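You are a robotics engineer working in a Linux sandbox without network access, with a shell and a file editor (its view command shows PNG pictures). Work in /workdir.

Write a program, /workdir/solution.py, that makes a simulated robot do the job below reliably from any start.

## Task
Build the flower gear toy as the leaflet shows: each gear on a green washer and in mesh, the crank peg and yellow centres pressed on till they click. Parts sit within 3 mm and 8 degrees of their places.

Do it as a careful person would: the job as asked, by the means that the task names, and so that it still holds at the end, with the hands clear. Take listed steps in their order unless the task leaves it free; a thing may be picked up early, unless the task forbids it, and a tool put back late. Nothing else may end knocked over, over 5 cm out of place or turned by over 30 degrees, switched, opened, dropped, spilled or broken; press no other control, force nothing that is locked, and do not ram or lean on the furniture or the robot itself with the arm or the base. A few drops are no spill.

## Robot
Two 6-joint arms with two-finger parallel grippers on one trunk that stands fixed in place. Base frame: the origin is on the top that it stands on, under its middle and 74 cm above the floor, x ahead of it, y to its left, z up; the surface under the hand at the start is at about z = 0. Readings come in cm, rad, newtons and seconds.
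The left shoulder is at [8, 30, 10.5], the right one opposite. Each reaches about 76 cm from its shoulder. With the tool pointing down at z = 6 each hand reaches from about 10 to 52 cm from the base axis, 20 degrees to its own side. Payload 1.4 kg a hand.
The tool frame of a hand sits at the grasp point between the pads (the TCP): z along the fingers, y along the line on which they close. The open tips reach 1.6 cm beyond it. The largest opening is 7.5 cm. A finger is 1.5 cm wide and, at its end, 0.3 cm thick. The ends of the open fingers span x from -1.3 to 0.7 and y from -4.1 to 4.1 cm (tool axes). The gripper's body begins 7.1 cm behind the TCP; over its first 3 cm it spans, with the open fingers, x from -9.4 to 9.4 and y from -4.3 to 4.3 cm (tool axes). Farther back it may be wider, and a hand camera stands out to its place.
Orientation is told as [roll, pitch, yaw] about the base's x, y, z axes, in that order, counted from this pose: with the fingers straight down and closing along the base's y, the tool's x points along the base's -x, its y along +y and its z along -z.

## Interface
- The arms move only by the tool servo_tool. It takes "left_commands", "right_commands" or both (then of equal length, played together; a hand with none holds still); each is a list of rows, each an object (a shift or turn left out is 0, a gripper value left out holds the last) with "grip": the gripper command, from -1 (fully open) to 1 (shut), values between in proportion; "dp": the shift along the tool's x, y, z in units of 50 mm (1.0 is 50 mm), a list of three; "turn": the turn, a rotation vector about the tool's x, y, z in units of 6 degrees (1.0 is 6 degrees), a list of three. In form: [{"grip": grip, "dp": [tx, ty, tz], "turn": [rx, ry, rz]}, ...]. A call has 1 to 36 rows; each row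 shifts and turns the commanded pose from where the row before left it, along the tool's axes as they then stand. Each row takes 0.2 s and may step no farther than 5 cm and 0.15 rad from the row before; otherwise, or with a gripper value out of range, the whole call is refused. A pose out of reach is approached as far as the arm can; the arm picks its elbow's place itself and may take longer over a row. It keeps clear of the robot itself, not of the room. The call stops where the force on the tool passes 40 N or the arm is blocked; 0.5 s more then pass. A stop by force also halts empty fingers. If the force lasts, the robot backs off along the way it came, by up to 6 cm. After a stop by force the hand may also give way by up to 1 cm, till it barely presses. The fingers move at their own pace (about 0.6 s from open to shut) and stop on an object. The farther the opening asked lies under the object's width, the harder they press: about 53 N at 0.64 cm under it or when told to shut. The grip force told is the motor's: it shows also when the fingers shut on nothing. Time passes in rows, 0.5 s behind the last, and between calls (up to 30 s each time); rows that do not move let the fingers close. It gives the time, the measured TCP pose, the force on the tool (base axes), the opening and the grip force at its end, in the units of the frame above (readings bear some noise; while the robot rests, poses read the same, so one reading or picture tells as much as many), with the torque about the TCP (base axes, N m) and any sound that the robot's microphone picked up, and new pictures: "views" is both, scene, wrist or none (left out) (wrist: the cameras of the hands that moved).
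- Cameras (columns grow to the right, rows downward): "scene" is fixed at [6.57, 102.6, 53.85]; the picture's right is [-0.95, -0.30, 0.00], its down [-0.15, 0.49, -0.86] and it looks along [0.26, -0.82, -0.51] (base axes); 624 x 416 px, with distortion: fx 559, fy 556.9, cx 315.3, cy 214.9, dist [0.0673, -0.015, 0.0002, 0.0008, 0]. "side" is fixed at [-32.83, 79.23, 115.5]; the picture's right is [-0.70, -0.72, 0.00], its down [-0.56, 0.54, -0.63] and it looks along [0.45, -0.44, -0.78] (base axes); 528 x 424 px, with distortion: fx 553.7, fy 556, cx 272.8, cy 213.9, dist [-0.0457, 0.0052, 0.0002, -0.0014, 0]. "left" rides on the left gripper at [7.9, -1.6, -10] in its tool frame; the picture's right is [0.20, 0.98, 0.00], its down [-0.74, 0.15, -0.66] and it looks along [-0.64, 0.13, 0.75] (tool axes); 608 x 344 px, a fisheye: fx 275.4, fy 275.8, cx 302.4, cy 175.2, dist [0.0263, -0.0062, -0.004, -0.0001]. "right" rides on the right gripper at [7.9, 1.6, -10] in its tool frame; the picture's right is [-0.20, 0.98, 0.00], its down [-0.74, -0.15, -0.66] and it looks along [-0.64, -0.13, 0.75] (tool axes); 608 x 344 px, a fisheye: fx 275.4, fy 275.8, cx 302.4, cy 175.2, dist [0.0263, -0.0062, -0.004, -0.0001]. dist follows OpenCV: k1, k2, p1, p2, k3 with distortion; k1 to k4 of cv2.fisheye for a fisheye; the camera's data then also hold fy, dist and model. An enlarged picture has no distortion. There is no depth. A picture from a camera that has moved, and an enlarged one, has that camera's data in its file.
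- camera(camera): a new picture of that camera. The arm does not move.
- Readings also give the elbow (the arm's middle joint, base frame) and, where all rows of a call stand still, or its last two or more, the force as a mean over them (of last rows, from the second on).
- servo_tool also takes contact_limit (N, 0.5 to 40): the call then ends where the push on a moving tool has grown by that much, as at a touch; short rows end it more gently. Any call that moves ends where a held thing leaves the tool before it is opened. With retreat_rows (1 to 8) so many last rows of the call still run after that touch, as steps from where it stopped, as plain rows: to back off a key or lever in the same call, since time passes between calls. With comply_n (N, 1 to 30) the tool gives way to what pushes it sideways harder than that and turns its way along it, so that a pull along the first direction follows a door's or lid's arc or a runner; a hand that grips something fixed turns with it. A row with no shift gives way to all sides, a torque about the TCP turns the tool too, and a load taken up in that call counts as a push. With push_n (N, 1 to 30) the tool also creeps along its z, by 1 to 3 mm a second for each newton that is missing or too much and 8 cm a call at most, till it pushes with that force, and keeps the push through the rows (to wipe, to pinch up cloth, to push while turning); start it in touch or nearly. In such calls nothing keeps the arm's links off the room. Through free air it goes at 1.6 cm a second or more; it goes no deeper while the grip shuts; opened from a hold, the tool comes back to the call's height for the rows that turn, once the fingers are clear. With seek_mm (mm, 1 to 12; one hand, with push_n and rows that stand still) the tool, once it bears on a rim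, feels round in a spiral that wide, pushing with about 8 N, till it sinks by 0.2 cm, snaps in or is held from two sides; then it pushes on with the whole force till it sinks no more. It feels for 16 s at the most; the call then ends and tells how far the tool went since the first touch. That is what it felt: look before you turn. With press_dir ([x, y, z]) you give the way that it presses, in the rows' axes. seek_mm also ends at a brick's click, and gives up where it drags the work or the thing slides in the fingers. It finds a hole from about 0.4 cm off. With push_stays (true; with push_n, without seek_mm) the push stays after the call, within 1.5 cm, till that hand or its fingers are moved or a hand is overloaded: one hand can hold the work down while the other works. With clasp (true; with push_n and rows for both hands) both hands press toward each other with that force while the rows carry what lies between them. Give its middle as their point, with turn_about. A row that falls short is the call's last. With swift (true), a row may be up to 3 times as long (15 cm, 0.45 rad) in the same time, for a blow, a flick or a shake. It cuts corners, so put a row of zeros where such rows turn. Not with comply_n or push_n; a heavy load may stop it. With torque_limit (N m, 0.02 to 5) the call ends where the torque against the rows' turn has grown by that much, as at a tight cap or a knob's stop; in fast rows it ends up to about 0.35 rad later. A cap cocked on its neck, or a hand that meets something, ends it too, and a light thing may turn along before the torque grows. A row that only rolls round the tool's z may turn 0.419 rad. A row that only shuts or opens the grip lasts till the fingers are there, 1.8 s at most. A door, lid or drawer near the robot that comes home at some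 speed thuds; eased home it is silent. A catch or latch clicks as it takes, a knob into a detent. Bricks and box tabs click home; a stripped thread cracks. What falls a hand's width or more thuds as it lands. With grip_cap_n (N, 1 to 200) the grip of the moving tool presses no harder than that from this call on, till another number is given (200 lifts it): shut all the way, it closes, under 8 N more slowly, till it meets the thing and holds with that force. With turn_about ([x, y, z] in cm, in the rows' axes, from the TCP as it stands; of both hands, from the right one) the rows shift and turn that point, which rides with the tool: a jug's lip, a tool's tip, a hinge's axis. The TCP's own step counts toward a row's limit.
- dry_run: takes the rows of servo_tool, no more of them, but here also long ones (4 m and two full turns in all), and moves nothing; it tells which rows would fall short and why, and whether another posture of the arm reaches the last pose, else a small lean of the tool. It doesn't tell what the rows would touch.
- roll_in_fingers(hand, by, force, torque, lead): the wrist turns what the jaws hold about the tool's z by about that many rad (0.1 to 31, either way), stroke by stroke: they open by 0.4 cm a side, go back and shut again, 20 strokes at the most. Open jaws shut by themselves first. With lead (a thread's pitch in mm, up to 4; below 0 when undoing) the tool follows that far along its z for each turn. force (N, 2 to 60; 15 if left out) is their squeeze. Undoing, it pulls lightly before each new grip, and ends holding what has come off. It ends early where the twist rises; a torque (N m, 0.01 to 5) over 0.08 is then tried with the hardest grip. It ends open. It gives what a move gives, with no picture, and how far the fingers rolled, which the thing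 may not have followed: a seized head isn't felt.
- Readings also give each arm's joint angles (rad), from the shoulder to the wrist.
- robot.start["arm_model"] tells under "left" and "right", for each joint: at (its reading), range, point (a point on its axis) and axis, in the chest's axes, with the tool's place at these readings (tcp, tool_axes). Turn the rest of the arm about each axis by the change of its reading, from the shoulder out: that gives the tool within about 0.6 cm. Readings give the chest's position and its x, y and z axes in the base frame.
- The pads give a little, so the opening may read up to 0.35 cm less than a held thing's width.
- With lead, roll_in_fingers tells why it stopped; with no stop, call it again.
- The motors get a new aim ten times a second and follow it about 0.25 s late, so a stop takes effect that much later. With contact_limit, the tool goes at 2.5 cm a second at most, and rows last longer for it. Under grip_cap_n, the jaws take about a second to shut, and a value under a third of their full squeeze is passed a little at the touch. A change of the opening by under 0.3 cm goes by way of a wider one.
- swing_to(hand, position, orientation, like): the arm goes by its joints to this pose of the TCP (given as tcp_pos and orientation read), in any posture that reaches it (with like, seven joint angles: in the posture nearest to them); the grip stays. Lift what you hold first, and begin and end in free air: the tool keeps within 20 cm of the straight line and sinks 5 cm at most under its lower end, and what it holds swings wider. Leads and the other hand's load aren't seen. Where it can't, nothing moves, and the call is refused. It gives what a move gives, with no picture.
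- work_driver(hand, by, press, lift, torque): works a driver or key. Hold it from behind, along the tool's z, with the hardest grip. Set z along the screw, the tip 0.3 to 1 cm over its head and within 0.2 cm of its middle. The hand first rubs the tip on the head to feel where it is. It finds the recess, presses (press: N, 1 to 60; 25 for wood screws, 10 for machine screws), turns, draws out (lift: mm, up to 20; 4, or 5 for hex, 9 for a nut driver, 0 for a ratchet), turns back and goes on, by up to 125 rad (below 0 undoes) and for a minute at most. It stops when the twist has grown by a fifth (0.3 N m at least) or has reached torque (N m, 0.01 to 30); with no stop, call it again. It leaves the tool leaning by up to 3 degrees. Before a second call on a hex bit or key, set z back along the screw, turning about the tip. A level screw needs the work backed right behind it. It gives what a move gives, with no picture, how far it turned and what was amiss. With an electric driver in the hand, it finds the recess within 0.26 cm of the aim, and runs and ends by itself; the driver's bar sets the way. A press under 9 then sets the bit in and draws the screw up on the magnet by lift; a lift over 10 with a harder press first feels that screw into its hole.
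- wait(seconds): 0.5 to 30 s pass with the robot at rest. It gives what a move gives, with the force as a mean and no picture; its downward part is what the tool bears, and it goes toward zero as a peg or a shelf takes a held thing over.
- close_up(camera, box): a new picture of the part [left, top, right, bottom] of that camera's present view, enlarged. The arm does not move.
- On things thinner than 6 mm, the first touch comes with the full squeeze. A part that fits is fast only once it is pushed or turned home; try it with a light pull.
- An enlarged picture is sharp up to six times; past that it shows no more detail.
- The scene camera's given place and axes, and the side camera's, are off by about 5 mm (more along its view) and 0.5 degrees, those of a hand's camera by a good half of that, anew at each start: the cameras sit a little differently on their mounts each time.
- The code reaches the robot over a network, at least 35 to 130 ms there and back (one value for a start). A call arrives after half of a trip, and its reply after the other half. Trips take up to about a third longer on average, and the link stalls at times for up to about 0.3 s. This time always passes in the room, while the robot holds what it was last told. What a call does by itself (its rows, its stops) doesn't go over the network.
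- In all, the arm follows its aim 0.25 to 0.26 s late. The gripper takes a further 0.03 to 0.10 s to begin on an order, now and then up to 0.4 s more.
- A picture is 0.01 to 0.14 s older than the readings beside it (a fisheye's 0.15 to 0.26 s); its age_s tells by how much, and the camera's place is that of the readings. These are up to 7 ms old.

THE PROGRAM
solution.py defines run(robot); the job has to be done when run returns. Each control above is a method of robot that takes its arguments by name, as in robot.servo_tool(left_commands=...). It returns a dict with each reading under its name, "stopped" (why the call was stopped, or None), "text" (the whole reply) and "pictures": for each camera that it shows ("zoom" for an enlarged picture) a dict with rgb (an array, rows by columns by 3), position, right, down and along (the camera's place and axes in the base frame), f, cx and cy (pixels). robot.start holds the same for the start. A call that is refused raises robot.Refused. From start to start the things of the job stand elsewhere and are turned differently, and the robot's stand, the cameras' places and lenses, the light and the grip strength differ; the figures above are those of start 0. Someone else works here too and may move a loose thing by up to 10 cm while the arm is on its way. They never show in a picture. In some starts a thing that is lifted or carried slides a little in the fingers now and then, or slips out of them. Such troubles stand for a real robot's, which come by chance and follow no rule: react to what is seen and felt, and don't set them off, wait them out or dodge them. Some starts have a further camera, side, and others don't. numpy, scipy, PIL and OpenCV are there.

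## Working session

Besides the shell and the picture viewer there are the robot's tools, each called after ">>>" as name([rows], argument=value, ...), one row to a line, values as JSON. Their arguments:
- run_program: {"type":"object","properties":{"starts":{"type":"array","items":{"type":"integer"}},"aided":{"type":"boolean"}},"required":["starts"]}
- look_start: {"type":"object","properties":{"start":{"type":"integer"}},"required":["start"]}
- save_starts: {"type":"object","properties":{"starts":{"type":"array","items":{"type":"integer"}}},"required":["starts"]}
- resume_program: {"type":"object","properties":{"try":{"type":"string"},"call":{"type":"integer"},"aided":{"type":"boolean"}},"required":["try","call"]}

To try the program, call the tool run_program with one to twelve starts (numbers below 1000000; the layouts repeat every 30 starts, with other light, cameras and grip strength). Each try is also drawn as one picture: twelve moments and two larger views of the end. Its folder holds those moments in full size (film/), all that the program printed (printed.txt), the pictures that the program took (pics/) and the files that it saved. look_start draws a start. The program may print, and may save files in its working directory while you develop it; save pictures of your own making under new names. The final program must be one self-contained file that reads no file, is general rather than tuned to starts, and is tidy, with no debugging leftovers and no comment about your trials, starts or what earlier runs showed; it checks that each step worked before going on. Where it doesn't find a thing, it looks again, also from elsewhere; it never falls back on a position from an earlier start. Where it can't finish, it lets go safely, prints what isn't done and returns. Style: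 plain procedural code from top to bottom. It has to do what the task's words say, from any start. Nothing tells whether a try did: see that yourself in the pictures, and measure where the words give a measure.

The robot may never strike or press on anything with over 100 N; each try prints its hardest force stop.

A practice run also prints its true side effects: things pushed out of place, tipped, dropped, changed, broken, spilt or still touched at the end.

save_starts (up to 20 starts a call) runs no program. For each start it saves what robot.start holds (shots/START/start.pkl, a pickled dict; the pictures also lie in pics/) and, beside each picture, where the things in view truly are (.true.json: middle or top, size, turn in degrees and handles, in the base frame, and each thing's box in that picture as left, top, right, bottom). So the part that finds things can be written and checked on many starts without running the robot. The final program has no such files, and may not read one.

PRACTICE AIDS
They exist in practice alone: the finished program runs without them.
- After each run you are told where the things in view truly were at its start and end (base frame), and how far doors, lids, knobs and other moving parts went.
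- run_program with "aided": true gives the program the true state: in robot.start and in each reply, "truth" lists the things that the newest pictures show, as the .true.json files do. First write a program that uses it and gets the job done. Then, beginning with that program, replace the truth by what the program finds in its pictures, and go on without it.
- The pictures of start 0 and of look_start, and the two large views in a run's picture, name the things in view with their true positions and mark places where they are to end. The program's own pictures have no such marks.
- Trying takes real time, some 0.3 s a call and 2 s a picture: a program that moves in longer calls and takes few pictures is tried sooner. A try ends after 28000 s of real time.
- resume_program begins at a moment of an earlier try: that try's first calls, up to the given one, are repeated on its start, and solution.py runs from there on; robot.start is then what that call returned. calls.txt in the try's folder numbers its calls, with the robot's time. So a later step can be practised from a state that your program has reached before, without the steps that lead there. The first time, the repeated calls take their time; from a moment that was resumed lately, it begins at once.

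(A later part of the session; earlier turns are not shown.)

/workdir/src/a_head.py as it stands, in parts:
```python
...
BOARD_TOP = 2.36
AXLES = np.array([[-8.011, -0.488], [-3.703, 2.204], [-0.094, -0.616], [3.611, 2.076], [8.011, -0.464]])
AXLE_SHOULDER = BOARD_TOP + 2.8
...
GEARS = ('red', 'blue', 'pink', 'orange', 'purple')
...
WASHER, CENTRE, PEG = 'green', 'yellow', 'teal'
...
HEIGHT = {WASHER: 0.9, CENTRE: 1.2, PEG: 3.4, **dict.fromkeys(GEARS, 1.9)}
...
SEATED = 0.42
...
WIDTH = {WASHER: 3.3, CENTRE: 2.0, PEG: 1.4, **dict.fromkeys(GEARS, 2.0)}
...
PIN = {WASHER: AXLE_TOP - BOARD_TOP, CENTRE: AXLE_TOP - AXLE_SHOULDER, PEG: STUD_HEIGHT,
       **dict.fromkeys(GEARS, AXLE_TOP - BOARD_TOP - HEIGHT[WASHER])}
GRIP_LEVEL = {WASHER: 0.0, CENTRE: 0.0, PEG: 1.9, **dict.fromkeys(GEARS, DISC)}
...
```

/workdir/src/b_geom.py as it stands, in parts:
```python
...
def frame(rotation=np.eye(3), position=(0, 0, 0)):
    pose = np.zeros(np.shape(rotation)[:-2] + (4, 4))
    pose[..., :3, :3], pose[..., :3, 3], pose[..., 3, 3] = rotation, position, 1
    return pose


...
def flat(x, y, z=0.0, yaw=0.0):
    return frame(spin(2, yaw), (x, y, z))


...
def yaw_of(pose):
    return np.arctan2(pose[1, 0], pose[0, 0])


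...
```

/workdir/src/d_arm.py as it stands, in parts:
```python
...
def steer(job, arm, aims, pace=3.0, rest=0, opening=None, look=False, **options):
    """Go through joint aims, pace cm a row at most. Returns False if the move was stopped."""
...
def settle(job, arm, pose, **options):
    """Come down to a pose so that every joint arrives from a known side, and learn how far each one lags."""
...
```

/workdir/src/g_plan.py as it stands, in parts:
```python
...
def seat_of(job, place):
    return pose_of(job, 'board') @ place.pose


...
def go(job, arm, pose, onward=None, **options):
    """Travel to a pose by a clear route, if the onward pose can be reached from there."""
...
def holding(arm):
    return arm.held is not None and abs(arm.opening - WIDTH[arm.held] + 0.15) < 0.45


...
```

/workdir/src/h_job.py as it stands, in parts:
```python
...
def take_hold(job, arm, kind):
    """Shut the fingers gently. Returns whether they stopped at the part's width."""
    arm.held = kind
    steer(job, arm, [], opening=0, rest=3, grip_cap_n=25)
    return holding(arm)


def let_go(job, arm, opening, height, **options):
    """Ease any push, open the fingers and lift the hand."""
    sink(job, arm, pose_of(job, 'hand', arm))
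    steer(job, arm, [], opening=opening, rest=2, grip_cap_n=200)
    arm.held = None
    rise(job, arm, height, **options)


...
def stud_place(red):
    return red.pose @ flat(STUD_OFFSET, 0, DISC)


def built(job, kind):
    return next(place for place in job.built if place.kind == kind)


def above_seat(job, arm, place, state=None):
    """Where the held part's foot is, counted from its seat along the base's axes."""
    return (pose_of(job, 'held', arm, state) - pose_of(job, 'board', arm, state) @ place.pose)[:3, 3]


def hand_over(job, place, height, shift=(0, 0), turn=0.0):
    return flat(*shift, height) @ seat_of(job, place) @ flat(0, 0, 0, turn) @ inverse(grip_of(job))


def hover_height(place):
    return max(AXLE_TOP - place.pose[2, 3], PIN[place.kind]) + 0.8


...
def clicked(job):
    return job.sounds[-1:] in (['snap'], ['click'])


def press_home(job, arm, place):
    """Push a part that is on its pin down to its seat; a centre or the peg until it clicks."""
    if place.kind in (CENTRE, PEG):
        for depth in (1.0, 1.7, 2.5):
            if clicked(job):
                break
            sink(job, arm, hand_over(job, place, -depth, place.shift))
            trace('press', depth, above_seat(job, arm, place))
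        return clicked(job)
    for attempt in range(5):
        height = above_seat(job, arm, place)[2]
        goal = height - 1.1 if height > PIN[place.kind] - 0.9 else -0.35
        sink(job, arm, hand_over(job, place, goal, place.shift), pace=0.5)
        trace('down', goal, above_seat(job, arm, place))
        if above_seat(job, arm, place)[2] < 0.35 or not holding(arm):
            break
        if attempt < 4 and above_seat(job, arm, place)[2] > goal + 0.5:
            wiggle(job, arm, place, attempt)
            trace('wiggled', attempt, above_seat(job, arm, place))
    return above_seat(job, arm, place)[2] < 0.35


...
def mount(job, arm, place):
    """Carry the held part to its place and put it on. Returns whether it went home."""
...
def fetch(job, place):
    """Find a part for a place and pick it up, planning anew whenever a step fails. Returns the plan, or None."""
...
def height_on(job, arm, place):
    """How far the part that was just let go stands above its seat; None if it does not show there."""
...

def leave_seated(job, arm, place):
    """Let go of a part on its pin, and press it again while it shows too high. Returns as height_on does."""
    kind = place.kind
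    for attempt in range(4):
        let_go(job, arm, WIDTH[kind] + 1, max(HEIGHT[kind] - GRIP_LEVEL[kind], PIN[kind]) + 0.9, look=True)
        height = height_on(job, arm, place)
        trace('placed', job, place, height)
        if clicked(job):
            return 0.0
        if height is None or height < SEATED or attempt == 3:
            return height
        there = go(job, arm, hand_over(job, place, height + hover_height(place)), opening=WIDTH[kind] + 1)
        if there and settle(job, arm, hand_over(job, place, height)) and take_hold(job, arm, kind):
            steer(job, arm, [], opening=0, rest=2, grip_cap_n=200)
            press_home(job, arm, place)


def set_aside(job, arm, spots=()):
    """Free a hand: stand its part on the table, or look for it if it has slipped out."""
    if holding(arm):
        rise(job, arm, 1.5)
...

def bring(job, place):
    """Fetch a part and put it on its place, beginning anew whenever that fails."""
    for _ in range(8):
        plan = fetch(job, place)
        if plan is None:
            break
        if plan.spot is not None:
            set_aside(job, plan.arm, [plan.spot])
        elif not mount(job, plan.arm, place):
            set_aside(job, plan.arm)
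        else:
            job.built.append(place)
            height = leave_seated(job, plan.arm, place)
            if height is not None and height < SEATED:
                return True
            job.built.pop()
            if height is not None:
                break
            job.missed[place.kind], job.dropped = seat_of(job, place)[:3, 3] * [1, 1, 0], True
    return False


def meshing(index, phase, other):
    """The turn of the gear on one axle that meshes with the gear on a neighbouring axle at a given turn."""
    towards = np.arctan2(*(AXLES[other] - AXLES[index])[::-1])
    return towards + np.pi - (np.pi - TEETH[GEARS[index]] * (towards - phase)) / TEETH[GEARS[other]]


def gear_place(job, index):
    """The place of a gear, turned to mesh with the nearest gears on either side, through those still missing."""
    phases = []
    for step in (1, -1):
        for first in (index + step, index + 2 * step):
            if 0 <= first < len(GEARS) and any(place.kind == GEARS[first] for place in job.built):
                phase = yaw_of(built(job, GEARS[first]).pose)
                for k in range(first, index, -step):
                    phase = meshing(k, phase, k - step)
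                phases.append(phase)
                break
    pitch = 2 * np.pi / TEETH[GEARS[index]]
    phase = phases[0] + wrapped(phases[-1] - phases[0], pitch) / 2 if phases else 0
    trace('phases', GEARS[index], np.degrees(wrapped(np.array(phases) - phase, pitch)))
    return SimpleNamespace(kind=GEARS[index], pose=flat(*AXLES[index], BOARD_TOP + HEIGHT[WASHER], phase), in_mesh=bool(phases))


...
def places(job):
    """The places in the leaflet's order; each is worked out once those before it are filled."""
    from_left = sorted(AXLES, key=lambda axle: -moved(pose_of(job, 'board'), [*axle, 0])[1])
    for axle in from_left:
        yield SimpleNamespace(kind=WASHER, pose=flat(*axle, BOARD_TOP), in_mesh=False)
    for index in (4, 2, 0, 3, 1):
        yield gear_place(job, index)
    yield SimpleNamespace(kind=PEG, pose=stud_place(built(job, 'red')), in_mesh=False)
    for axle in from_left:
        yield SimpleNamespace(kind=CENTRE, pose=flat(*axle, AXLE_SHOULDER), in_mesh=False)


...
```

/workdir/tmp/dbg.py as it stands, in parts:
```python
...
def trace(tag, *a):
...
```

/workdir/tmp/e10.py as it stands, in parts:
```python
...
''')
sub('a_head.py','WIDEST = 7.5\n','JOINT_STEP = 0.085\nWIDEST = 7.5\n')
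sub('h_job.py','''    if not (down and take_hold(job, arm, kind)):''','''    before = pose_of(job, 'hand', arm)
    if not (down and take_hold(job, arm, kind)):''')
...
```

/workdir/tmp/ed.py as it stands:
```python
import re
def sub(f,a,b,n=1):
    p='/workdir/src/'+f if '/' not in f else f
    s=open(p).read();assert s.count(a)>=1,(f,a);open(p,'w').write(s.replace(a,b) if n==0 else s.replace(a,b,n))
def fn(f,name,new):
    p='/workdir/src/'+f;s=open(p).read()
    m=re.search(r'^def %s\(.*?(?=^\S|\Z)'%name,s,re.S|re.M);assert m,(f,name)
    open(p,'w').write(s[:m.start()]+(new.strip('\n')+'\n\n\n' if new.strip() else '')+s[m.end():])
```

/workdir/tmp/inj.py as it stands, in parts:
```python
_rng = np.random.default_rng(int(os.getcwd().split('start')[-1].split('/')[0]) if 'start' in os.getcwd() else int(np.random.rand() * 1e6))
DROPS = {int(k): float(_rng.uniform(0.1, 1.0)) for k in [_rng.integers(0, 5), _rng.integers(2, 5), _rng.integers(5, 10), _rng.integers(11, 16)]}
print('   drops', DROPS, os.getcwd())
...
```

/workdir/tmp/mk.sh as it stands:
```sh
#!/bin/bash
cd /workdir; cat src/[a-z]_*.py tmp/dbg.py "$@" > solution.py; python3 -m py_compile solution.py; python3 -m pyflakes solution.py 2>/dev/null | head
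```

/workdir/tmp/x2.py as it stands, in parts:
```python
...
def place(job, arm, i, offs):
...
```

```bash
cd /workdir && grep -h 'propped' runs/033_*/log.txt | cut -c1-80; for s in 0 13; do echo "--- $s"; tac runs/033_start$s/log.txt | sed '/test drop/q' | tac | grep -v 'route\|  board \|sight \|located\|      \. ' | cut -c1-110 | awk '/search/{n++; if(n>5) next} {print}' | head -60; done
```

```text
   propped purple [33.01 22.55  2.83] 10.430498950668545
--- 0
!! test drop yellow 0.92 [43.39 27.81  8.83] from board 0.0
! go failed left [43.3  27.83  8.21]
!! lost yellow 651.0 None 0.01
   plan yellow [24.78  8.56] left 0.5 lean 0 yaw 0 None
   plan yellow [24.8   8.58] left 0.1 lean 0 yaw 0 None
   touch 0.12 0.5 0.05
   astride True [ 0.03 -0.05  0.12]
   held yellow [-0.13  0.02 -0.01] [-0.05 -0.05 48.21]
   mount yellow 0.1 -20
   held yellow [-0.15  0.03 -0.01] [-0.05 -0.03 48.09]
   over True [-0.03 -0.16  0.25]
   aligned [ 0.08 -0.14  0.34]
   aligned [-0.   -0.17  0.3 ]
   aligned [-0.09 -0.08  0.34]
   aligned [0.04 0.07 0.33]
   sunk [-0.    0.07  1.16] pin 0.6399999999999997
   held yellow [-0.14  0.01 -0.01] [-0.12 -0.03 48.11]
   over True [ 0.02 -0.07  0.25]
   aligned [-0.01 -0.02  0.33]
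   sunk [-0.03  0.01  1.16] pin 0.6399999999999997
   held yellow [-0.14  0.04 -0.02] [-0.12  0.05 47.85]
   over True [ 0.05 -0.17  0.24]
   aligned [-0.06 -0.14  0.32]
   aligned [ 0.03 -0.03  0.33]
   sunk [ 0.14 -0.07  1.17] pin 0.6399999999999997
   held yellow [-0.14  0.04 -0.02] [-0.12  0.05 47.85]
   over True [ 0.11 -0.08  0.24]
   aligned [-0.01  0.02  0.33]
   sunk [-0.15  0.1   1.17] pin 0.6399999999999997
   held yellow [-0.14  0.04 -0.02] [-0.12  0.05 47.85]
   over True [ 0.02 -0.07  0.24]
   aligned [ 0.04 -0.01  0.33]
   sunk [0.08 0.12 1.19] pin 0.6399999999999997
   held yellow [-0.18  0.05 -0.02] [-0.21  0.01 47.97]
   over True [0.07 0.11 0.24]
   aligned [0.08 0.01 0.33]
   aligned [-0.05 -0.01  0.3 ]
   sunk [-0.11 -0.12  1.15] pin 0.6399999999999997
   held yellow [-0.16  0.05 -0.02] [-0.28 -0.05 48.25]
   over True [ 0.08 -0.06  0.24]
   aligned [ 0.03 -0.06  0.33]
   aligned [-0.05 -0.    0.32]
   sunk [ 0.17 -0.12  1.15] pin 0.6399999999999997
   held yellow [-0.16  0.05 -0.02] [-0.28 -0.05 48.25]
   over True [ 0.07 -0.17  0.24]
   aligned [ 0.11 -0.08  0.31]
   aligned [-0.15 -0.04  0.32]
   aligned [ 0.05 -0.01  0.28]
   sunk [-0.24  0.12  1.12] pin 0.6399999999999997
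   held yellow [ 0.12  0.09 -0.37] [-0.19  0.04 48.66]
   touch -0.36 1.0 0.1
   plan yellow [26.94  6.4 ] left 0.6 lean 0 yaw 40 None
   plan yellow [26.92  6.44] left 0.1 lean 0 yaw 0 None
   touch 0.08 0.5 0.05
   astride True [-0.18  0.1   0.08]
   held yellow [ 0.07  0.02 -0.01] [-0.05 -0.05 47.71]
   mount yellow 0.1 -20
   held yellow [ 0.06  0.   -0.01] [-0.13 -0.03 47.68]
   over True [ 0.12 -0.07  0.25]
   aligned [ 0.03 -0.06  0.31]
--- 13
!! test drop blue 0.17 [30.36 28.72  6.23] from board 18.7
! go failed left [26.87  0.15  9.01]
!! lost blue 506.9 None 0.01
   search blue [37.36 28.72  0.  ]
   search blue [30.36 35.72  0.  ]
   plan blue [26.17 33.75] left 1.1 lean 0 yaw 0 None
   plan blue [26.09 33.79] left 1.1 lean 0 yaw 0 None
   touch 1.11 0.5 0.05
   astride True [ 0.03 -0.03  1.12]
! pick failed False 2.99
   plan blue [26.09 33.79] left 1.5 lean 0 yaw -10 None
   plan blue [26.08 33.72] left 1.1 lean 0 yaw -10 None
   touch 1.09 0.5 0.05
   astride True [ 0.13 -0.18  1.09]
! pick failed False 2.99
   plan blue [26.08 33.72] left 1.5 lean 0 yaw 10 None
   plan blue [25.89 33.89] left 1.1 lean 0 yaw 10 None
   touch 1.05 0.5 0.05
   astride True [ 0.08 -0.08  1.05]
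! pick failed False 2.99
   search blue [32. 42.  0.]
   search blue [  4. -28.   0.]
   search blue [ 4. 42.  0.]
   plan blue [25.89 33.89] left 1.5 lean 0 yaw -20 None
   plan blue [26.13 33.63] left 1.1 lean 0 yaw -20 None
   touch 1.07 0.5 0.05
   astride True [ 0.15 -0.12  1.08]
! pick failed False 3.02
   plan blue [26.13 33.63] left 1.5 lean 0 yaw 20 None
   plan blue [25.86 33.93] left 1.1 lean 0 yaw 20 None
   touch 1.02 0.5 0.05
   astride True [ 0.03 -0.06  1.02]
! pick failed False 3.04
   plan blue [25.86 33.93] left 1.6 lean 0 yaw -30 None
   plan blue [26.1  33.51] left 1.2 lean 0 yaw -30 None
   touch 1.05 0.5 0.05
   astride True [ 0.09 -0.07  1.06]
! pick failed False 3.02
   plan blue [26.1  33.51] left 1.6 lean 0 yaw 30 None
   plan blue [25.78 33.97] left 1.2 lean 0 yaw 30 None
   touch 0.99 0.5 0.05
   astride True [ 0.05 -0.11  0.99]
! pick failed False 3.03
   plan blue [25.78 33.97] left 1.6 lean 0 yaw -40 None
   plan blue [26.11 33.46] left 1.2 lean 0 yaw -40 None
   touch 1.02 0.5 0.05
   astride True [ 0.1  -0.14  1.03]
! pick failed False 3.02
   plan blue [26.11 33.46] left 1.6 lean 0 yaw 40 None
   plan blue [25.72 34.01] left 1.2 lean 0 yaw 40 None
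   touch 0.99 0.5 0.05
   astride True [-0.17  0.06  0.99]
! pick failed False 3.0
!! cut off
```

```bash
cd /workdir/tmp && python3 - <<'E'
from ed import *
fn('h_job.py','leave_seated','''
def leave_seated(job, arm, place):
    """Let go of a part on its pin and press it again until it is home. Returns whether it is; None if it is gone."""
    kind = place.kind
    for attempt in range(4):
        let_go(job, arm, WIDTH[kind] + 1, max(HEIGHT[kind] - GRIP_LEVEL[kind], PIN[kind]) + 0.9, look=True)
        height = height_on(job, arm, place)
        trace('placed', job, place, height)
        if kind in CLICKING and clicked(job):
            return True
        if height is None:
            return None
        if kind not in CLICKING and height < SEATED:
            return True
        if attempt < 3 and go(job, arm, hand_over(job, place, height + hover_height(place)), opening=WIDTH[kind] + 1):
            if settle(job, arm, hand_over(job, place, height)) and take_hold(job, arm, kind):
                steer(job, arm, [], opening=0, rest=2, grip_cap_n=200)
                press_home(job, arm, place)
    return False
''')
fn('h_job.py','bring','''
def bring(job, place):
    """Fetch a part and put it on its place, beginning anew whenever that fails."""
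    for _ in range(8):
        plan = fetch(job, place)
        if plan is None:
            return False
        arm, job.sounds = plan.arm, []
        if plan.spot is not None:
            set_aside(job, arm, [plan.spot])
        elif mount(job, arm, place) or not holding(arm) and np.hypot(*above_seat(job, arm, place)[:2]) < 3:
            job.built.append(place)
            job.dropped |= not holding(arm)
            seated = leave_seated(job, arm, place)
            if seated:
                return True
            job.built.pop()
            if seated is not None:
                return False
            job.missed[place.kind], job.dropped = seat_of(job, place)[:3, 3] * [1, 1, 0], True
        else:
            set_aside(job, arm)
    return False
''')
sub('h_job.py',"    if place.kind in (CENTRE, PEG):\n","    if place.kind in CLICKING:\n")
sub('a_head.py',"NAMES = ","CLICKING = (PEG, CENTRE)\nNAMES = ")
sub('h_job.py',"def meshing(index","def place_for(kind, pose, in_mesh=False):\n    \"\"\"A part's place in the board's frame.\"\"\"\n    return SimpleNamespace(kind=kind, pose=pose, in_mesh=in_mesh, shift=np.zeros(2))\n\n\ndef meshing(index")
sub('h_job.py',"SimpleNamespace(kind=GEARS[index], pose=flat(*AXLES[index], BOARD_TOP + HEIGHT[WASHER], phase), in_mesh=bool(phases))","place_for(GEARS[index], flat(*AXLES[index], BOARD_TOP + HEIGHT[WASHER], phase), in_mesh=bool(phases))")
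sub('h_job.py',"SimpleNamespace(kind=WASHER, pose=flat(*axle, BOARD_TOP), in_mesh=False)","place_for(WASHER, flat(*axle, BOARD_TOP))")
sub('h_job.py',"SimpleNamespace(kind=PEG, pose=stud_place(built(job, 'red')), in_mesh=False)","place_for(PEG, stud_place(built(job, 'red')))")
sub('h_job.py',"SimpleNamespace(kind=CENTRE, pose=flat(*axle, AXLE_SHOULDER), in_mesh=False)","place_for(CENTRE, flat(*axle, AXLE_SHOULDER))")
sub('h_job.py',"    return SimpleNamespace(kind=kind, pose=pose, in_mesh=in_mesh, shift=np.zeros(2))","    return SimpleNamespace(kind=kind, pose=pose, in_mesh=in_mesh, turn=yaw_of(pose), shift=np.zeros(2))")
sub('/workdir/tmp/inj.py',"DROPS = {int(k): float(_rng.uniform(0.1, 1.0)) for k in [_rng.integers(0, 5), _rng.integers(2, 5), _rng.integers(5, 10), _rng.integers(11, 16)]}","DROPS = {int(k): float(_rng.uniform(0.9, 1.1)) for k in [_rng.integers(0, 5), _rng.integers(5, 8), _rng.integers(8, 10), _rng.integers(11, 16)]}")
E
cd ..; tmp/mk.sh tmp/inj.py
```

```text
(no output)
```

>>> run_program(starts=[1,8,12,20], aided=true)

```text
start 1: the program ran to its end; ended at 966 s after 445 calls; force stops 0; side effects: none; picture: runs/034_start1/film.png
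truly, at the start (base frame, cm): gear board middle [30.2, 18.3, 2.9], turned -91.0 degrees; leaf washer middle [21.3, -0.4, 0.5], turned 80.0 degrees; petal gear middle [45.7, 53.2, 1.0], turned -21.0 degrees; leaf washer middle [33.2, -17.4, 0.5], turned 94.0 degrees; petal gear middle [31.2, 41.6, 1.0], turned 170.0 degrees; leaf washer middle [47.6, -17.2, 0.5], turned -169.0 degrees; petal gear middle [14.8, 44.1, 1.0], turned -100.0 degrees; leaf washer middle [22.4, -8.9, 0.5], turned -20.0 degrees; petal gear middle [15.5, 35.1, 1.0], turned -160.0 degrees; leaf washer middle [30.8, -26.5, 0.5], turned -167.0 degrees; petal gear middle [30.1, 60.9, 1.0], turned 117.0 degrees; flower centre middle [15.4, 25.4, 0.6], turned 101.0 degrees; flower centre middle [33.8, -0.2, 0.6], turned 42.0 degrees; flower centre middle [29.3, 2.0, 0.6], turned 176.0 degrees; flower centre middle [41.0, 12.2, 0.6], turned -112.0 degrees; flower centre middle [36.1, -7.2, 0.6], turned 9.0 degrees
truly, at the end (base frame, cm): gear board middle [30.2, 18.3, 2.9], turned -91.0 degrees; leaf washer middle [29.8, 26.3, 2.8], turned 154.0 degrees; petal gear middle [29.8, 26.3, 4.2], turned -146.0 degrees; leaf washer middle [32.1, 14.7, 2.8], turned 132.0 degrees; petal gear middle [34.9, 16.3, 3.5], turned -62.0 degrees; leaf washer middle [29.6, 18.3, 2.8], turned -76.0 degrees; petal gear middle [29.6, 18.4, 4.2], turned 151.0 degrees; leaf washer middle [32.6, 22.0, 2.8], turned 37.0 degrees; petal gear middle [32.1, 14.6, 4.2], turned 104.0 degrees; leaf washer middle [29.5, 10.2, 2.8], turned -101.0 degrees; petal gear middle [29.5, 10.3, 4.2], turned 39.0 degrees; flower centre middle [15.4, 25.4, 0.6], turned 101.0 degrees; flower centre middle [33.8, -0.2, 0.6], turned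 42.0 degrees; flower centre middle [29.3, 2.0, 0.6], turned 176.0 degrees; flower centre middle [41.0, 12.2, 0.6], turned -112.0 degrees; flower centre middle [36.1, -7.2, 0.6], turned 9.0 degrees
!! test drop green 0.93 [29.83 17.15  7.57] from board 0.0
!! test drop pink 1.09 [29.52 18.35  6.59] from board 0.0
!! test drop blue 0.96 [32.5  21.52  7.13] from board 0.0
!! cut off

start 8: the program ran to its end; ended at 1122 s after 598 calls; force stops 0; side effects: none; picture: runs/034_start8/film.png
truly, at the start (base frame, cm): gear board middle [28.9, 3.8, 2.9], turned -87.0 degrees; leaf washer middle [52.4, -12.7, 0.5], turned 63.0 degrees; petal gear middle [44.5, 31.7, 1.0], turned 107.0 degrees; leaf washer middle [43.3, 14.8, 0.5], turned -19.0 degrees; petal gear middle [33.8, 42.6, 1.0], turned 68.0 degrees; leaf washer middle [28.3, -23.4, 0.5], turned 11.0 degrees; petal gear middle [25.7, 29.4, 1.0], turned 37.0 degrees; leaf washer middle [17.4, -9.1, 0.5], turned 77.0 degrees; petal gear middle [42.4, 21.5, 1.0], turned 159.0 degrees; leaf washer middle [46.8, -24.5, 0.5], turned 98.0 degrees; petal gear middle [4.9, 11.7, 1.0], turned 52.0 degrees; flower centre middle [40.1, -3.1, 0.6], turned 119.0 degrees; flower centre middle [33.7, -23.7, 0.6], turned -128.0 degrees; flower centre middle [27.4, -13.0, 0.6], turned 135.0 degrees; flower centre middle [15.8, -28.9, 0.6], turned -170.0 degrees; flower centre middle [47.6, -2.9, 0.6], turned -23.0 degrees
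truly, at the end (base frame, cm): gear board middle [31.7, 9.9, 2.9], turned -86.0 degrees; leaf washer middle [31.0, 10.0, 2.8], turned 147.0 degrees; petal gear middle [30.7, 17.8, 4.1], turned 139.0 degrees; leaf washer middle [30.8, 17.8, 2.7], turned -8.0 degrees; petal gear middle [33.7, 13.8, 4.2], turned -5.0 degrees; leaf washer middle [34.1, 6.5, 2.8], turned 51.0 degrees; petal gear middle [31.1, 10.0, 4.2], turned 14.0 degrees; leaf washer middle [33.6, 13.8, 2.8], turned 131.0 degrees; petal gear middle [34.1, 6.4, 4.2], turned 117.0 degrees; leaf washer middle [31.7, 1.9, 2.8], turned 171.0 degrees; petal gear middle [31.8, 1.9, 4.2], turned 72.0 degrees; flower centre middle [34.1, 6.4, 5.8], turned 97.0 degrees; flower centre middle [31.1, 9.9, 5.8], turned -83.0 degrees; flower centre middle [33.7, 13.7, 5.8], turned 170.0 degrees; flower centre middle [34.6, -2.7, 3.2], turned -117.0 degrees; flower centre middle [30.7, 17.9, 5.8], turned -63.0 degrees
!! test drop green 0.96 [33.89  6.31  7.34] from board 0.0
!! test drop purple 1.06 [31.53  1.66  6.7 ] from board 0.0
!! test drop orange 1.07 [34.07  6.31  6.56] from board 0.0
!! test drop yellow 0.98 [31.76  1.73  7.21] from board 0.0
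!! cut off

start 12: the program ran to its end; ended at 1016 s after 558 calls; force stops 0; side effects: none; picture: runs/034_start12/film.png
truly, at the start (base frame, cm): gear board middle [33.3, -1.5, 2.9], turned -93.0 degrees; leaf washer middle [20.1, -12.5, 0.5], turned 134.0 degrees; petal gear middle [33.8, 36.7, 1.0], turned 36.0 degrees; leaf washer middle [32.8, -25.9, 0.5], turned 65.0 degrees; petal gear middle [38.5, 25.5, 1.0], turned -135.0 degrees; leaf washer middle [51.0, -29.6, 0.5], turned -94.0 degrees; petal gear middle [49.1, 33.9, 1.0], turned -74.0 degrees; leaf washer middle [42.0, -19.7, 0.5], turned 137.0 degrees; petal gear middle [30.6, 27.5, 1.0], turned 14.0 degrees; leaf washer middle [26.0, -19.5, 0.5], turned 160.0 degrees; petal gear middle [12.6, 7.3, 1.0], turned 105.0 degrees; flower centre middle [12.9, -18.1, 0.6], turned -162.0 degrees; flower centre middle [43.5, -4.6, 0.6], turned 109.0 degrees; flower centre middle [26.6, -39.6, 0.6], turned -141.0 degrees; flower centre middle [18.9, -32.0, 0.6], turned -125.0 degrees; flower centre middle [17.6, -18.0, 0.6], turned 49.0 degrees
truly, at the end (base frame, cm): gear board middle [33.3, -1.5, 2.9], turned -93.0 degrees; leaf washer middle [33.2, 6.6, 2.8], turned 121.0 degrees; petal gear middle [33.3, 6.5, 4.2], turned -34.0 degrees; leaf washer middle [35.1, -5.2, 2.8], turned 144.0 degrees; petal gear middle [42.5, 2.9, 1.0], turned 10.0 degrees; leaf washer middle [32.4, -9.6, 2.8], turned -42.0 degrees; petal gear middle [32.7, -1.4, 4.2], turned -121.0 degrees; leaf washer middle [32.5, -1.3, 2.8], turned 173.0 degrees; petal gear middle [35.2, -5.2, 4.2], turned -41.0 degrees; leaf washer middle [35.7, 2.2, 2.8], turned 103.0 degrees; petal gear middle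 [32.3, -9.5, 4.2], turned 47.0 degrees; flower centre middle [12.9, -18.1, 0.6], turned -162.0 degrees; flower centre middle [43.5, -4.6, 0.6], turned 109.0 degrees; flower centre middle [26.6, -39.6, 0.6], turned -141.0 degrees; flower centre middle [18.9, -32.0, 0.6], turned -125.0 degrees; flower centre middle [17.6, -18.0, 0.6], turned 49.0 degrees
!! test drop green 0.94 [35.2  -6.44  7.31] from board 0.0
!! test drop purple 0.94 [31.56 -7.96  7.39] from board 0.0
!! test drop blue 0.97 [35.6   1.95  7.26] from board 0.0
!! cut off

start 20: the program ran to its end; ended at 759 s after 386 calls; force stops 0; side effects: none; picture: runs/034_start20/film.png
truly, at the start (base frame, cm): gear board middle [27.8, -10.0, 2.9], turned -89.0 degrees; leaf washer middle [39.3, -46.5, 0.5], turned -150.0 degrees; petal gear middle [42.2, 21.6, 1.0], turned 47.0 degrees; leaf washer middle [12.8, -18.1, 0.5], turned -42.0 degrees; petal gear middle [4.3, 14.1, 1.0], turned -160.0 degrees; leaf washer middle [31.1, -50.4, 0.5], turned -59.0 degrees; petal gear middle [28.1, 23.4, 1.0], turned 83.0 degrees; leaf washer middle [14.1, -11.7, 0.5], turned -66.0 degrees; petal gear middle [29.4, 11.3, 1.0], turned 80.0 degrees; leaf washer middle [20.6, -37.8, 0.5], turned -62.0 degrees; petal gear middle [14.4, 7.5, 1.0], turned 116.0 degrees; flower centre middle [39.4, -23.4, 0.6], turned -108.0 degrees; flower centre middle [38.7, -32.1, 0.6], turned 120.0 degrees; flower centre middle [33.9, -40.5, 0.6], turned -133.0 degrees; flower centre middle [31.6, -36.0, 0.6], turned -164.0 degrees; flower centre middle [42.4, -9.5, 0.6], turned 138.0 degrees
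truly, at the end (base frame, cm): gear board middle [27.8, -10.0, 2.9], turned -89.0 degrees; leaf washer middle [29.9, -13.6, 2.8], turned -131.0 degrees; petal gear middle [27.2, -2.0, 4.2], turned -13.0 degrees; leaf washer middle [30.1, -6.2, 2.8], turned 11.0 degrees; petal gear middle [-3.0, 13.0, 1.0], turned -152.0 degrees; leaf washer middle [27.6, -17.9, 2.8], turned 47.0 degrees; petal gear middle [27.3, -9.9, 4.2], turned 53.0 degrees; leaf washer middle [27.4, -2.1, 2.8], turned -38.0 degrees; petal gear middle [29.9, -13.6, 4.2], turned 65.0 degrees; leaf washer middle [27.3, -9.9, 2.8], turned 61.0 degrees; petal gear middle [27.5, -18.0, 4.2], turned 75.0 degrees; flower centre middle [39.4, -23.4, 0.6], turned -108.0 degrees; flower centre middle [38.7, -32.1, 0.6], turned 120.0 degrees; flower centre middle [33.9, -40.5, 0.6], turned -133.0 degrees; flower centre middle [31.6, -36.0, 0.6], turned -164.0 degrees; flower centre middle [42.4, -9.5, 0.6], turned 138.0 degrees
!! test drop green 0.92 [ 29.12 -19.84   7.41] from board 0.0
!! test drop purple 1.0 [ 27.32 -18.03   6.41] from board 0.0
!! test drop orange 0.98 [ 30.08 -13.67   7.32] from board 0.0
!! cut off
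```

```bash
cd /workdir; ls; wc -l src/*.py; cat tmp/mk.sh; cat tmp/dbg.py; cat runs/034_start20/log.txt | tail -80
```

```text
__pycache__
old
pics
runs
shots
solution.py
src
start0
tmp
   74 src/a_head.py
  103 src/b_geom.py
  215 src/c_vision.py
  313 src/d_arm.py
  164 src/e_sight.py
  142 src/f_map.py
  242 src/g_plan.py
  522 src/h_job.py
 1775 total
#!/bin/bash
cd /workdir; cat src/[a-z]_*.py tmp/dbg.py "$@" > solution.py; python3 -m py_compile solution.py; python3 -m pyflakes solution.py 2>/dev/null | head


import pickle, os, traceback
np.set_printoptions(precision=2, suppress=True, linewidth=200)
TRACE = []
def slim(p): return {k: np.clip(v + 0.5 * (v.dtype != np.uint8), 0, 255).astype(np.uint8) if k == 'rgb' else v for k, v in p.items() if k != 'image'}
def truth(job, name, p):
    T = [t for t in job.reply.get('truth', []) if name in t['name']]
    return min(T, key=lambda t: apart(t['centre'], p)) if T else None
NAME = {WASHER: 'washer', CENTRE: 'centre', PEG: 'peg', **dict.fromkeys(GEARS, 'petal gear')}
def trace(tag, *a):
    n = len(TRACE)
    if tag == 'call':
        job, arm, aim = a; r = job.reply; h = arm.name
        print('      . %.0fs c%d %s lag %s w %.2f F %s' % (r['time_s'], CALLS[0], h[0], ((aim - arm.q) * 1e3).round().astype(int), arm.opening, np.round(r.get(h + '_mean force', r[h + '_wrist_force']), 0)), r['stopped'] or '', {k: v for k, v in r.items() if not k.startswith(('left', 'right', 'chest', 'stops so')) and k not in ('truth', 'pictures', 'text', 'time_s', 'stopped')} or '')
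        if r['stopped']: print('!! stopped', r['time_s'], 'c%d' % CALLS[0], r['stopped'][:110], arm.held)
        if r['time_s'] > CALLS[1] + 330 or r["time_s"] > 2000: raise SystemError('time')
    elif tag == 'sight':
        kind, picture, found, guess = a
        d = untwist(inverse(guess) @ found.pose)
        print('  #%d sight %s len %.1f share %.2f noise %.2f d' % (n, kind, found.length, found.share, getattr(found, 'noise', 0)), d[:3] * 10, np.degrees(d[3:]))
        TRACE.append((tag, kind, slim(picture), found.pose, guess, found.length, found.share))
    elif tag == 'tips':
        picture, spots, miss, chi = a
        print('  #%d tips' % n, miss, 'chi %.1f' % chi)
        TRACE.append((tag, slim(picture), spots, miss))
    elif tag == 'held':
        job, arm = a; G = hand_at([0, 0, GRIP_LEVEL[arm.held]], 0, arm.lean) @ grip_of(job)
        print('   held', arm.held, G[:3, 3], np.degrees([np.arcsin(-G[1, 2]), np.arcsin(G[0, 2]), yaw_of(G)]))
    elif tag == 'stud':
        job, world, scores, picture, pose = a; t = truth(job, 'petal gear', world[:2, 3])
        print('  #%d stud' % n, (scores / np.median(scores)), 'yaw - true', t and round(np.degrees(wrapped(yaw_of(world) - np.radians(t['yaw'])))))
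        TRACE.append(('sight', 'red', slim(picture), pose, pose, scores, 'stud'))
    elif tag == 'placed':
        CALLS[1] = a[0].reply['time_s']
        job, place, height = a; t = truth(job, NAME[place.kind], seat_of(job, place)[:2, 3])
        print('== placed', place.kind, '%.0fs' % job.reply['time_s'], height if height is None else round(height, 2), 'turn', round(np.degrees(wrapped(yaw_of(place.pose) - place.turn)), 1), 'true', t and (t['centre'], t['tilt'], t['yaw']))
    elif tag == 'blob': pass
    elif tag == 'dry run':
        if not a[0].startswith('every'): print('   dry run', a[0][:170])
    elif tag[0] == '!': print(tag, *a)
    else: print('  ', tag, *a)
CALLS = [0, 0]
class Counted:
    def __init__(self, robot): self.robot = robot; self.start = robot.start; self.Refused = robot.Refused
    def __getattr__(self, name):
        def call(**k):
            CALLS[0] += 1
            return getattr(self.robot, name)(**k)
        return call
_log = open('log.txt', 'w')
_print = print
def print(*a):
    _print(*a, file=_log, flush=True)
    if str(a[0]).startswith(('Not done', 'Done', '!!')): _print(*a)
_run = run
def run(robot):
    try: _run(Counted(robot))
    except SystemError: print('!! cut off')
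    except Exception: print('!!', traceback.format_exc()[-700:])
    finally: pickle.dump(TRACE, open('trace.pkl', 'wb'))
  #95 sight board len 85.3 share 0.73 noise 0.20 d [ 0.74  0.17 -0.22] [-0.04 -0.06 -0.04]
   search blue [ 4. 28.  0.]
   search blue [ 18. -14.   0.]
   route 2 [ 1.43 23.58] 1.43 [14.41  6.25] 6.25
      . 667s c354 l lag [-3 -9  5 13 -2 -6] w 7.51 F [ 1. -1.  1.]  
   route 2 [9.88 3.51] 3.51 [6.14 2.29] 2.29
      . 671s c356 r lag [ -3   1  11 -10  -1   0] w 7.49 F [ 0. -0.  1.]  
   board 0.57 0.57 [0. 0. 0.]
  #96 sight board len 95.2 share 0.81 noise 0.20 d [0.4  0.45 0.06] [ 0.11 -0.08 -0.07]
   search blue [32. 14.  0.]
   route 2 [3.78 9.65] 3.61 [2.52 6.1 ] 2.52
      . 675s c358 r lag [-7  1 -7  6  5 10] w 7.49 F [-1.  0. -2.]  
   route 2 [23.9  7.4] 7.4 [ 6.48 10.53] 6.48
      . 678s c360 l lag [ -8   6 -13   0   3   2] w 7.51 F [-1.  1. -1.]  
   board 0.57 0.57 [0. 0. 0.]
  #97 sight board len 95.9 share 0.81 noise 0.20 d [ 0.52  0.05 -0.04] [ 0.1  -0.01  0.05]
   search blue [-10. -14.   0.]
   route 2 [ 7.84 23.58] 7.84 [10.28  6.24] 6.24
      . 682s c362 l lag [-2 -1 -3 16  3 -3] w 7.51 F [-1. -0. -1.]  
   route 2 [9.52 3.39] 2.04 [6.13 2.89] 2.89
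      . 690s c364 r lag [  4   1  13 -10  -5  -9] w 7.49 F [-0.  0.  1.]  
   board 0.11 -0.0 [-11.75  -5.5   -0.24]
   plan blue [-2.99 12.94] right 2.7 lean 10 yaw -100 None
! go failed right [-2.01 10.97 11.95]
! go failed right [-1.34  9.6   9.05]
! go failed right [-2.14 11.23  9.01]
   plan blue [-2.99 12.94] right 2.8 lean 0 yaw -80 None
! go failed right [1.21 8.95 9.02]
   dry run right hand would fall short: row 22, 23 (row 22: the arm would meet the robot's body; short by 2.6 cm and 0.0 rad; no clear posture reaches the last pose from here; it do
! go failed right [3.14 7.11 8.92]
   dry run right hand would fall short: row 15, 16, 17, 18 (row 15: the arm would meet the robot's body; short by 0.8 cm and 0.0 rad; another posture of the arm reaches the last pos
! go failed right [ 1.96  8.22 16.41]
   plan blue [-2.99 12.94] right 2.9 lean 10 yaw -40 None
      . 706s c368 r lag [  3   6   1 -10 -15  -8] w 3.04 F [-0. -4. -1.]  
   board 0.01 0.0 [-12.   -12.     0.24]
   located blue loose 0.85 [-0.12  0.06  0.  ]
  #98 sight blue len 12.3 share 0.56 noise 0.27 d [ 0.95 -1.01  2.09] [ 0.21 -0.17 -0.26]
   plan blue [-3.35 13.15] right 2.3 lean 10 yaw -40 None
! go failed right [-3.54 12.79  4.6 ]
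   plan blue [-3.35 13.15] right 2.4 lean 0 yaw -50 None
! go failed right [-3.44 13.03  4.5 ]
   plan blue [-3.35 13.15] right 2.4 lean 0 yaw -70 None
! go failed right [-3.48 13.07  4.5 ]
   plan blue [-3.35 13.15] right 2.6 lean 0 yaw -60 None
! go failed right [-3.46 13.05  4.5 ]
   search blue [  4. -42.   0.]
   route 2 [5.5  5.62] 4.01 [2.52 0.54] 0.54
      . 723s c371 r lag [ -78 -163   92   80  -22  -62] w 7.45 F [ 1. -1.  1.]  
      . 725s c372 r lag [ 2  4 10  6 -7 -4] w 7.45 F [-0. -0.  1.]  
   board 0.0 0.0 [0. 0. 0.]
   search blue [  4. -28.   0.]
   search blue [ 18. -28.   0.]
   route 2 [4.89 4.94] 4.89 [1.19 1.65] 1.19
      . 732s c374 r lag [-14  -3   8 -13   6  15] w 7.45 F [1. 1. 1.]  
   board 0.49 0.47 [0.25 0.   0.  ]
  #99 sight board len 67.8 share 0.59 noise 0.20 d [-0.11  0.32 -0.26] [-0.02 -0.06 -0.07]
   search blue [  4. -14.   0.]
   route 2 [4.92 3.93] 3.83 [1.78 2.11] 1.78
      . 737s c376 r lag [ -3 -11   9  -6  -4   6] w 7.45 F [ 0. -0. -0.]  
   board 0.49 0.49 [0. 0. 0.]
  #100 sight board len 69.2 share 0.59 noise 0.20 d [ 0.37 -0.05 -0.05] [ 0.05 -0.12  0.06]
   search blue [46. 28.  0.]
   route 2 [4.02 9.65] 4.02 [2.2 6.1] 2.2
      . 742s c378 r lag [-11   4  -7   5  12  16] w 7.45 F [ 0.  1. -1.]  
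   route 2 [23.85 15.41] 15.41 [ 6.37 14.48] 6.37
      . 745s c380 l lag [ -6  10 -18  -1   0   2] w 7.51 F [-1.  0. -1.]  
   board 0.05 0.0 [-12.    10.25   0.14]
   search blue [18. 14.  0.]
   route 2 [15.82  9.48] 8.27 [14.33  2.72] 2.72
      . 750s c382 l lag [-12  -3   1   9   5  13] w 7.51 F [ 1. -0.  1.]  
   board 0.21 0.19 [-0.5  -6.5  -0.07]
  #101 sight board len 37.8 share 0.32 noise 0.20 d [-0.66  0.74  0.04] [0.06 0.06 0.08]
   search blue [32. 28.  0.]
   route 2 [ 9.28 16.15] 9.16 [2.73 7.65] 2.73
      . 754s c384 l lag [ -5   5 -19   5   0   3] w 7.51 F [-1. -0. -1.]  
   board 0.08 0.06 [-12.    -0.25   0.24]
   search blue [ 4. 14.  0.]
   route 2 [16.23  5.4 ] 5.39 [7.26 1.87] 1.87
      . 759s c386 l lag [-6  5  0 12  2  5] w 7.51 F [1. 0. 0.]  
!! cut off
```

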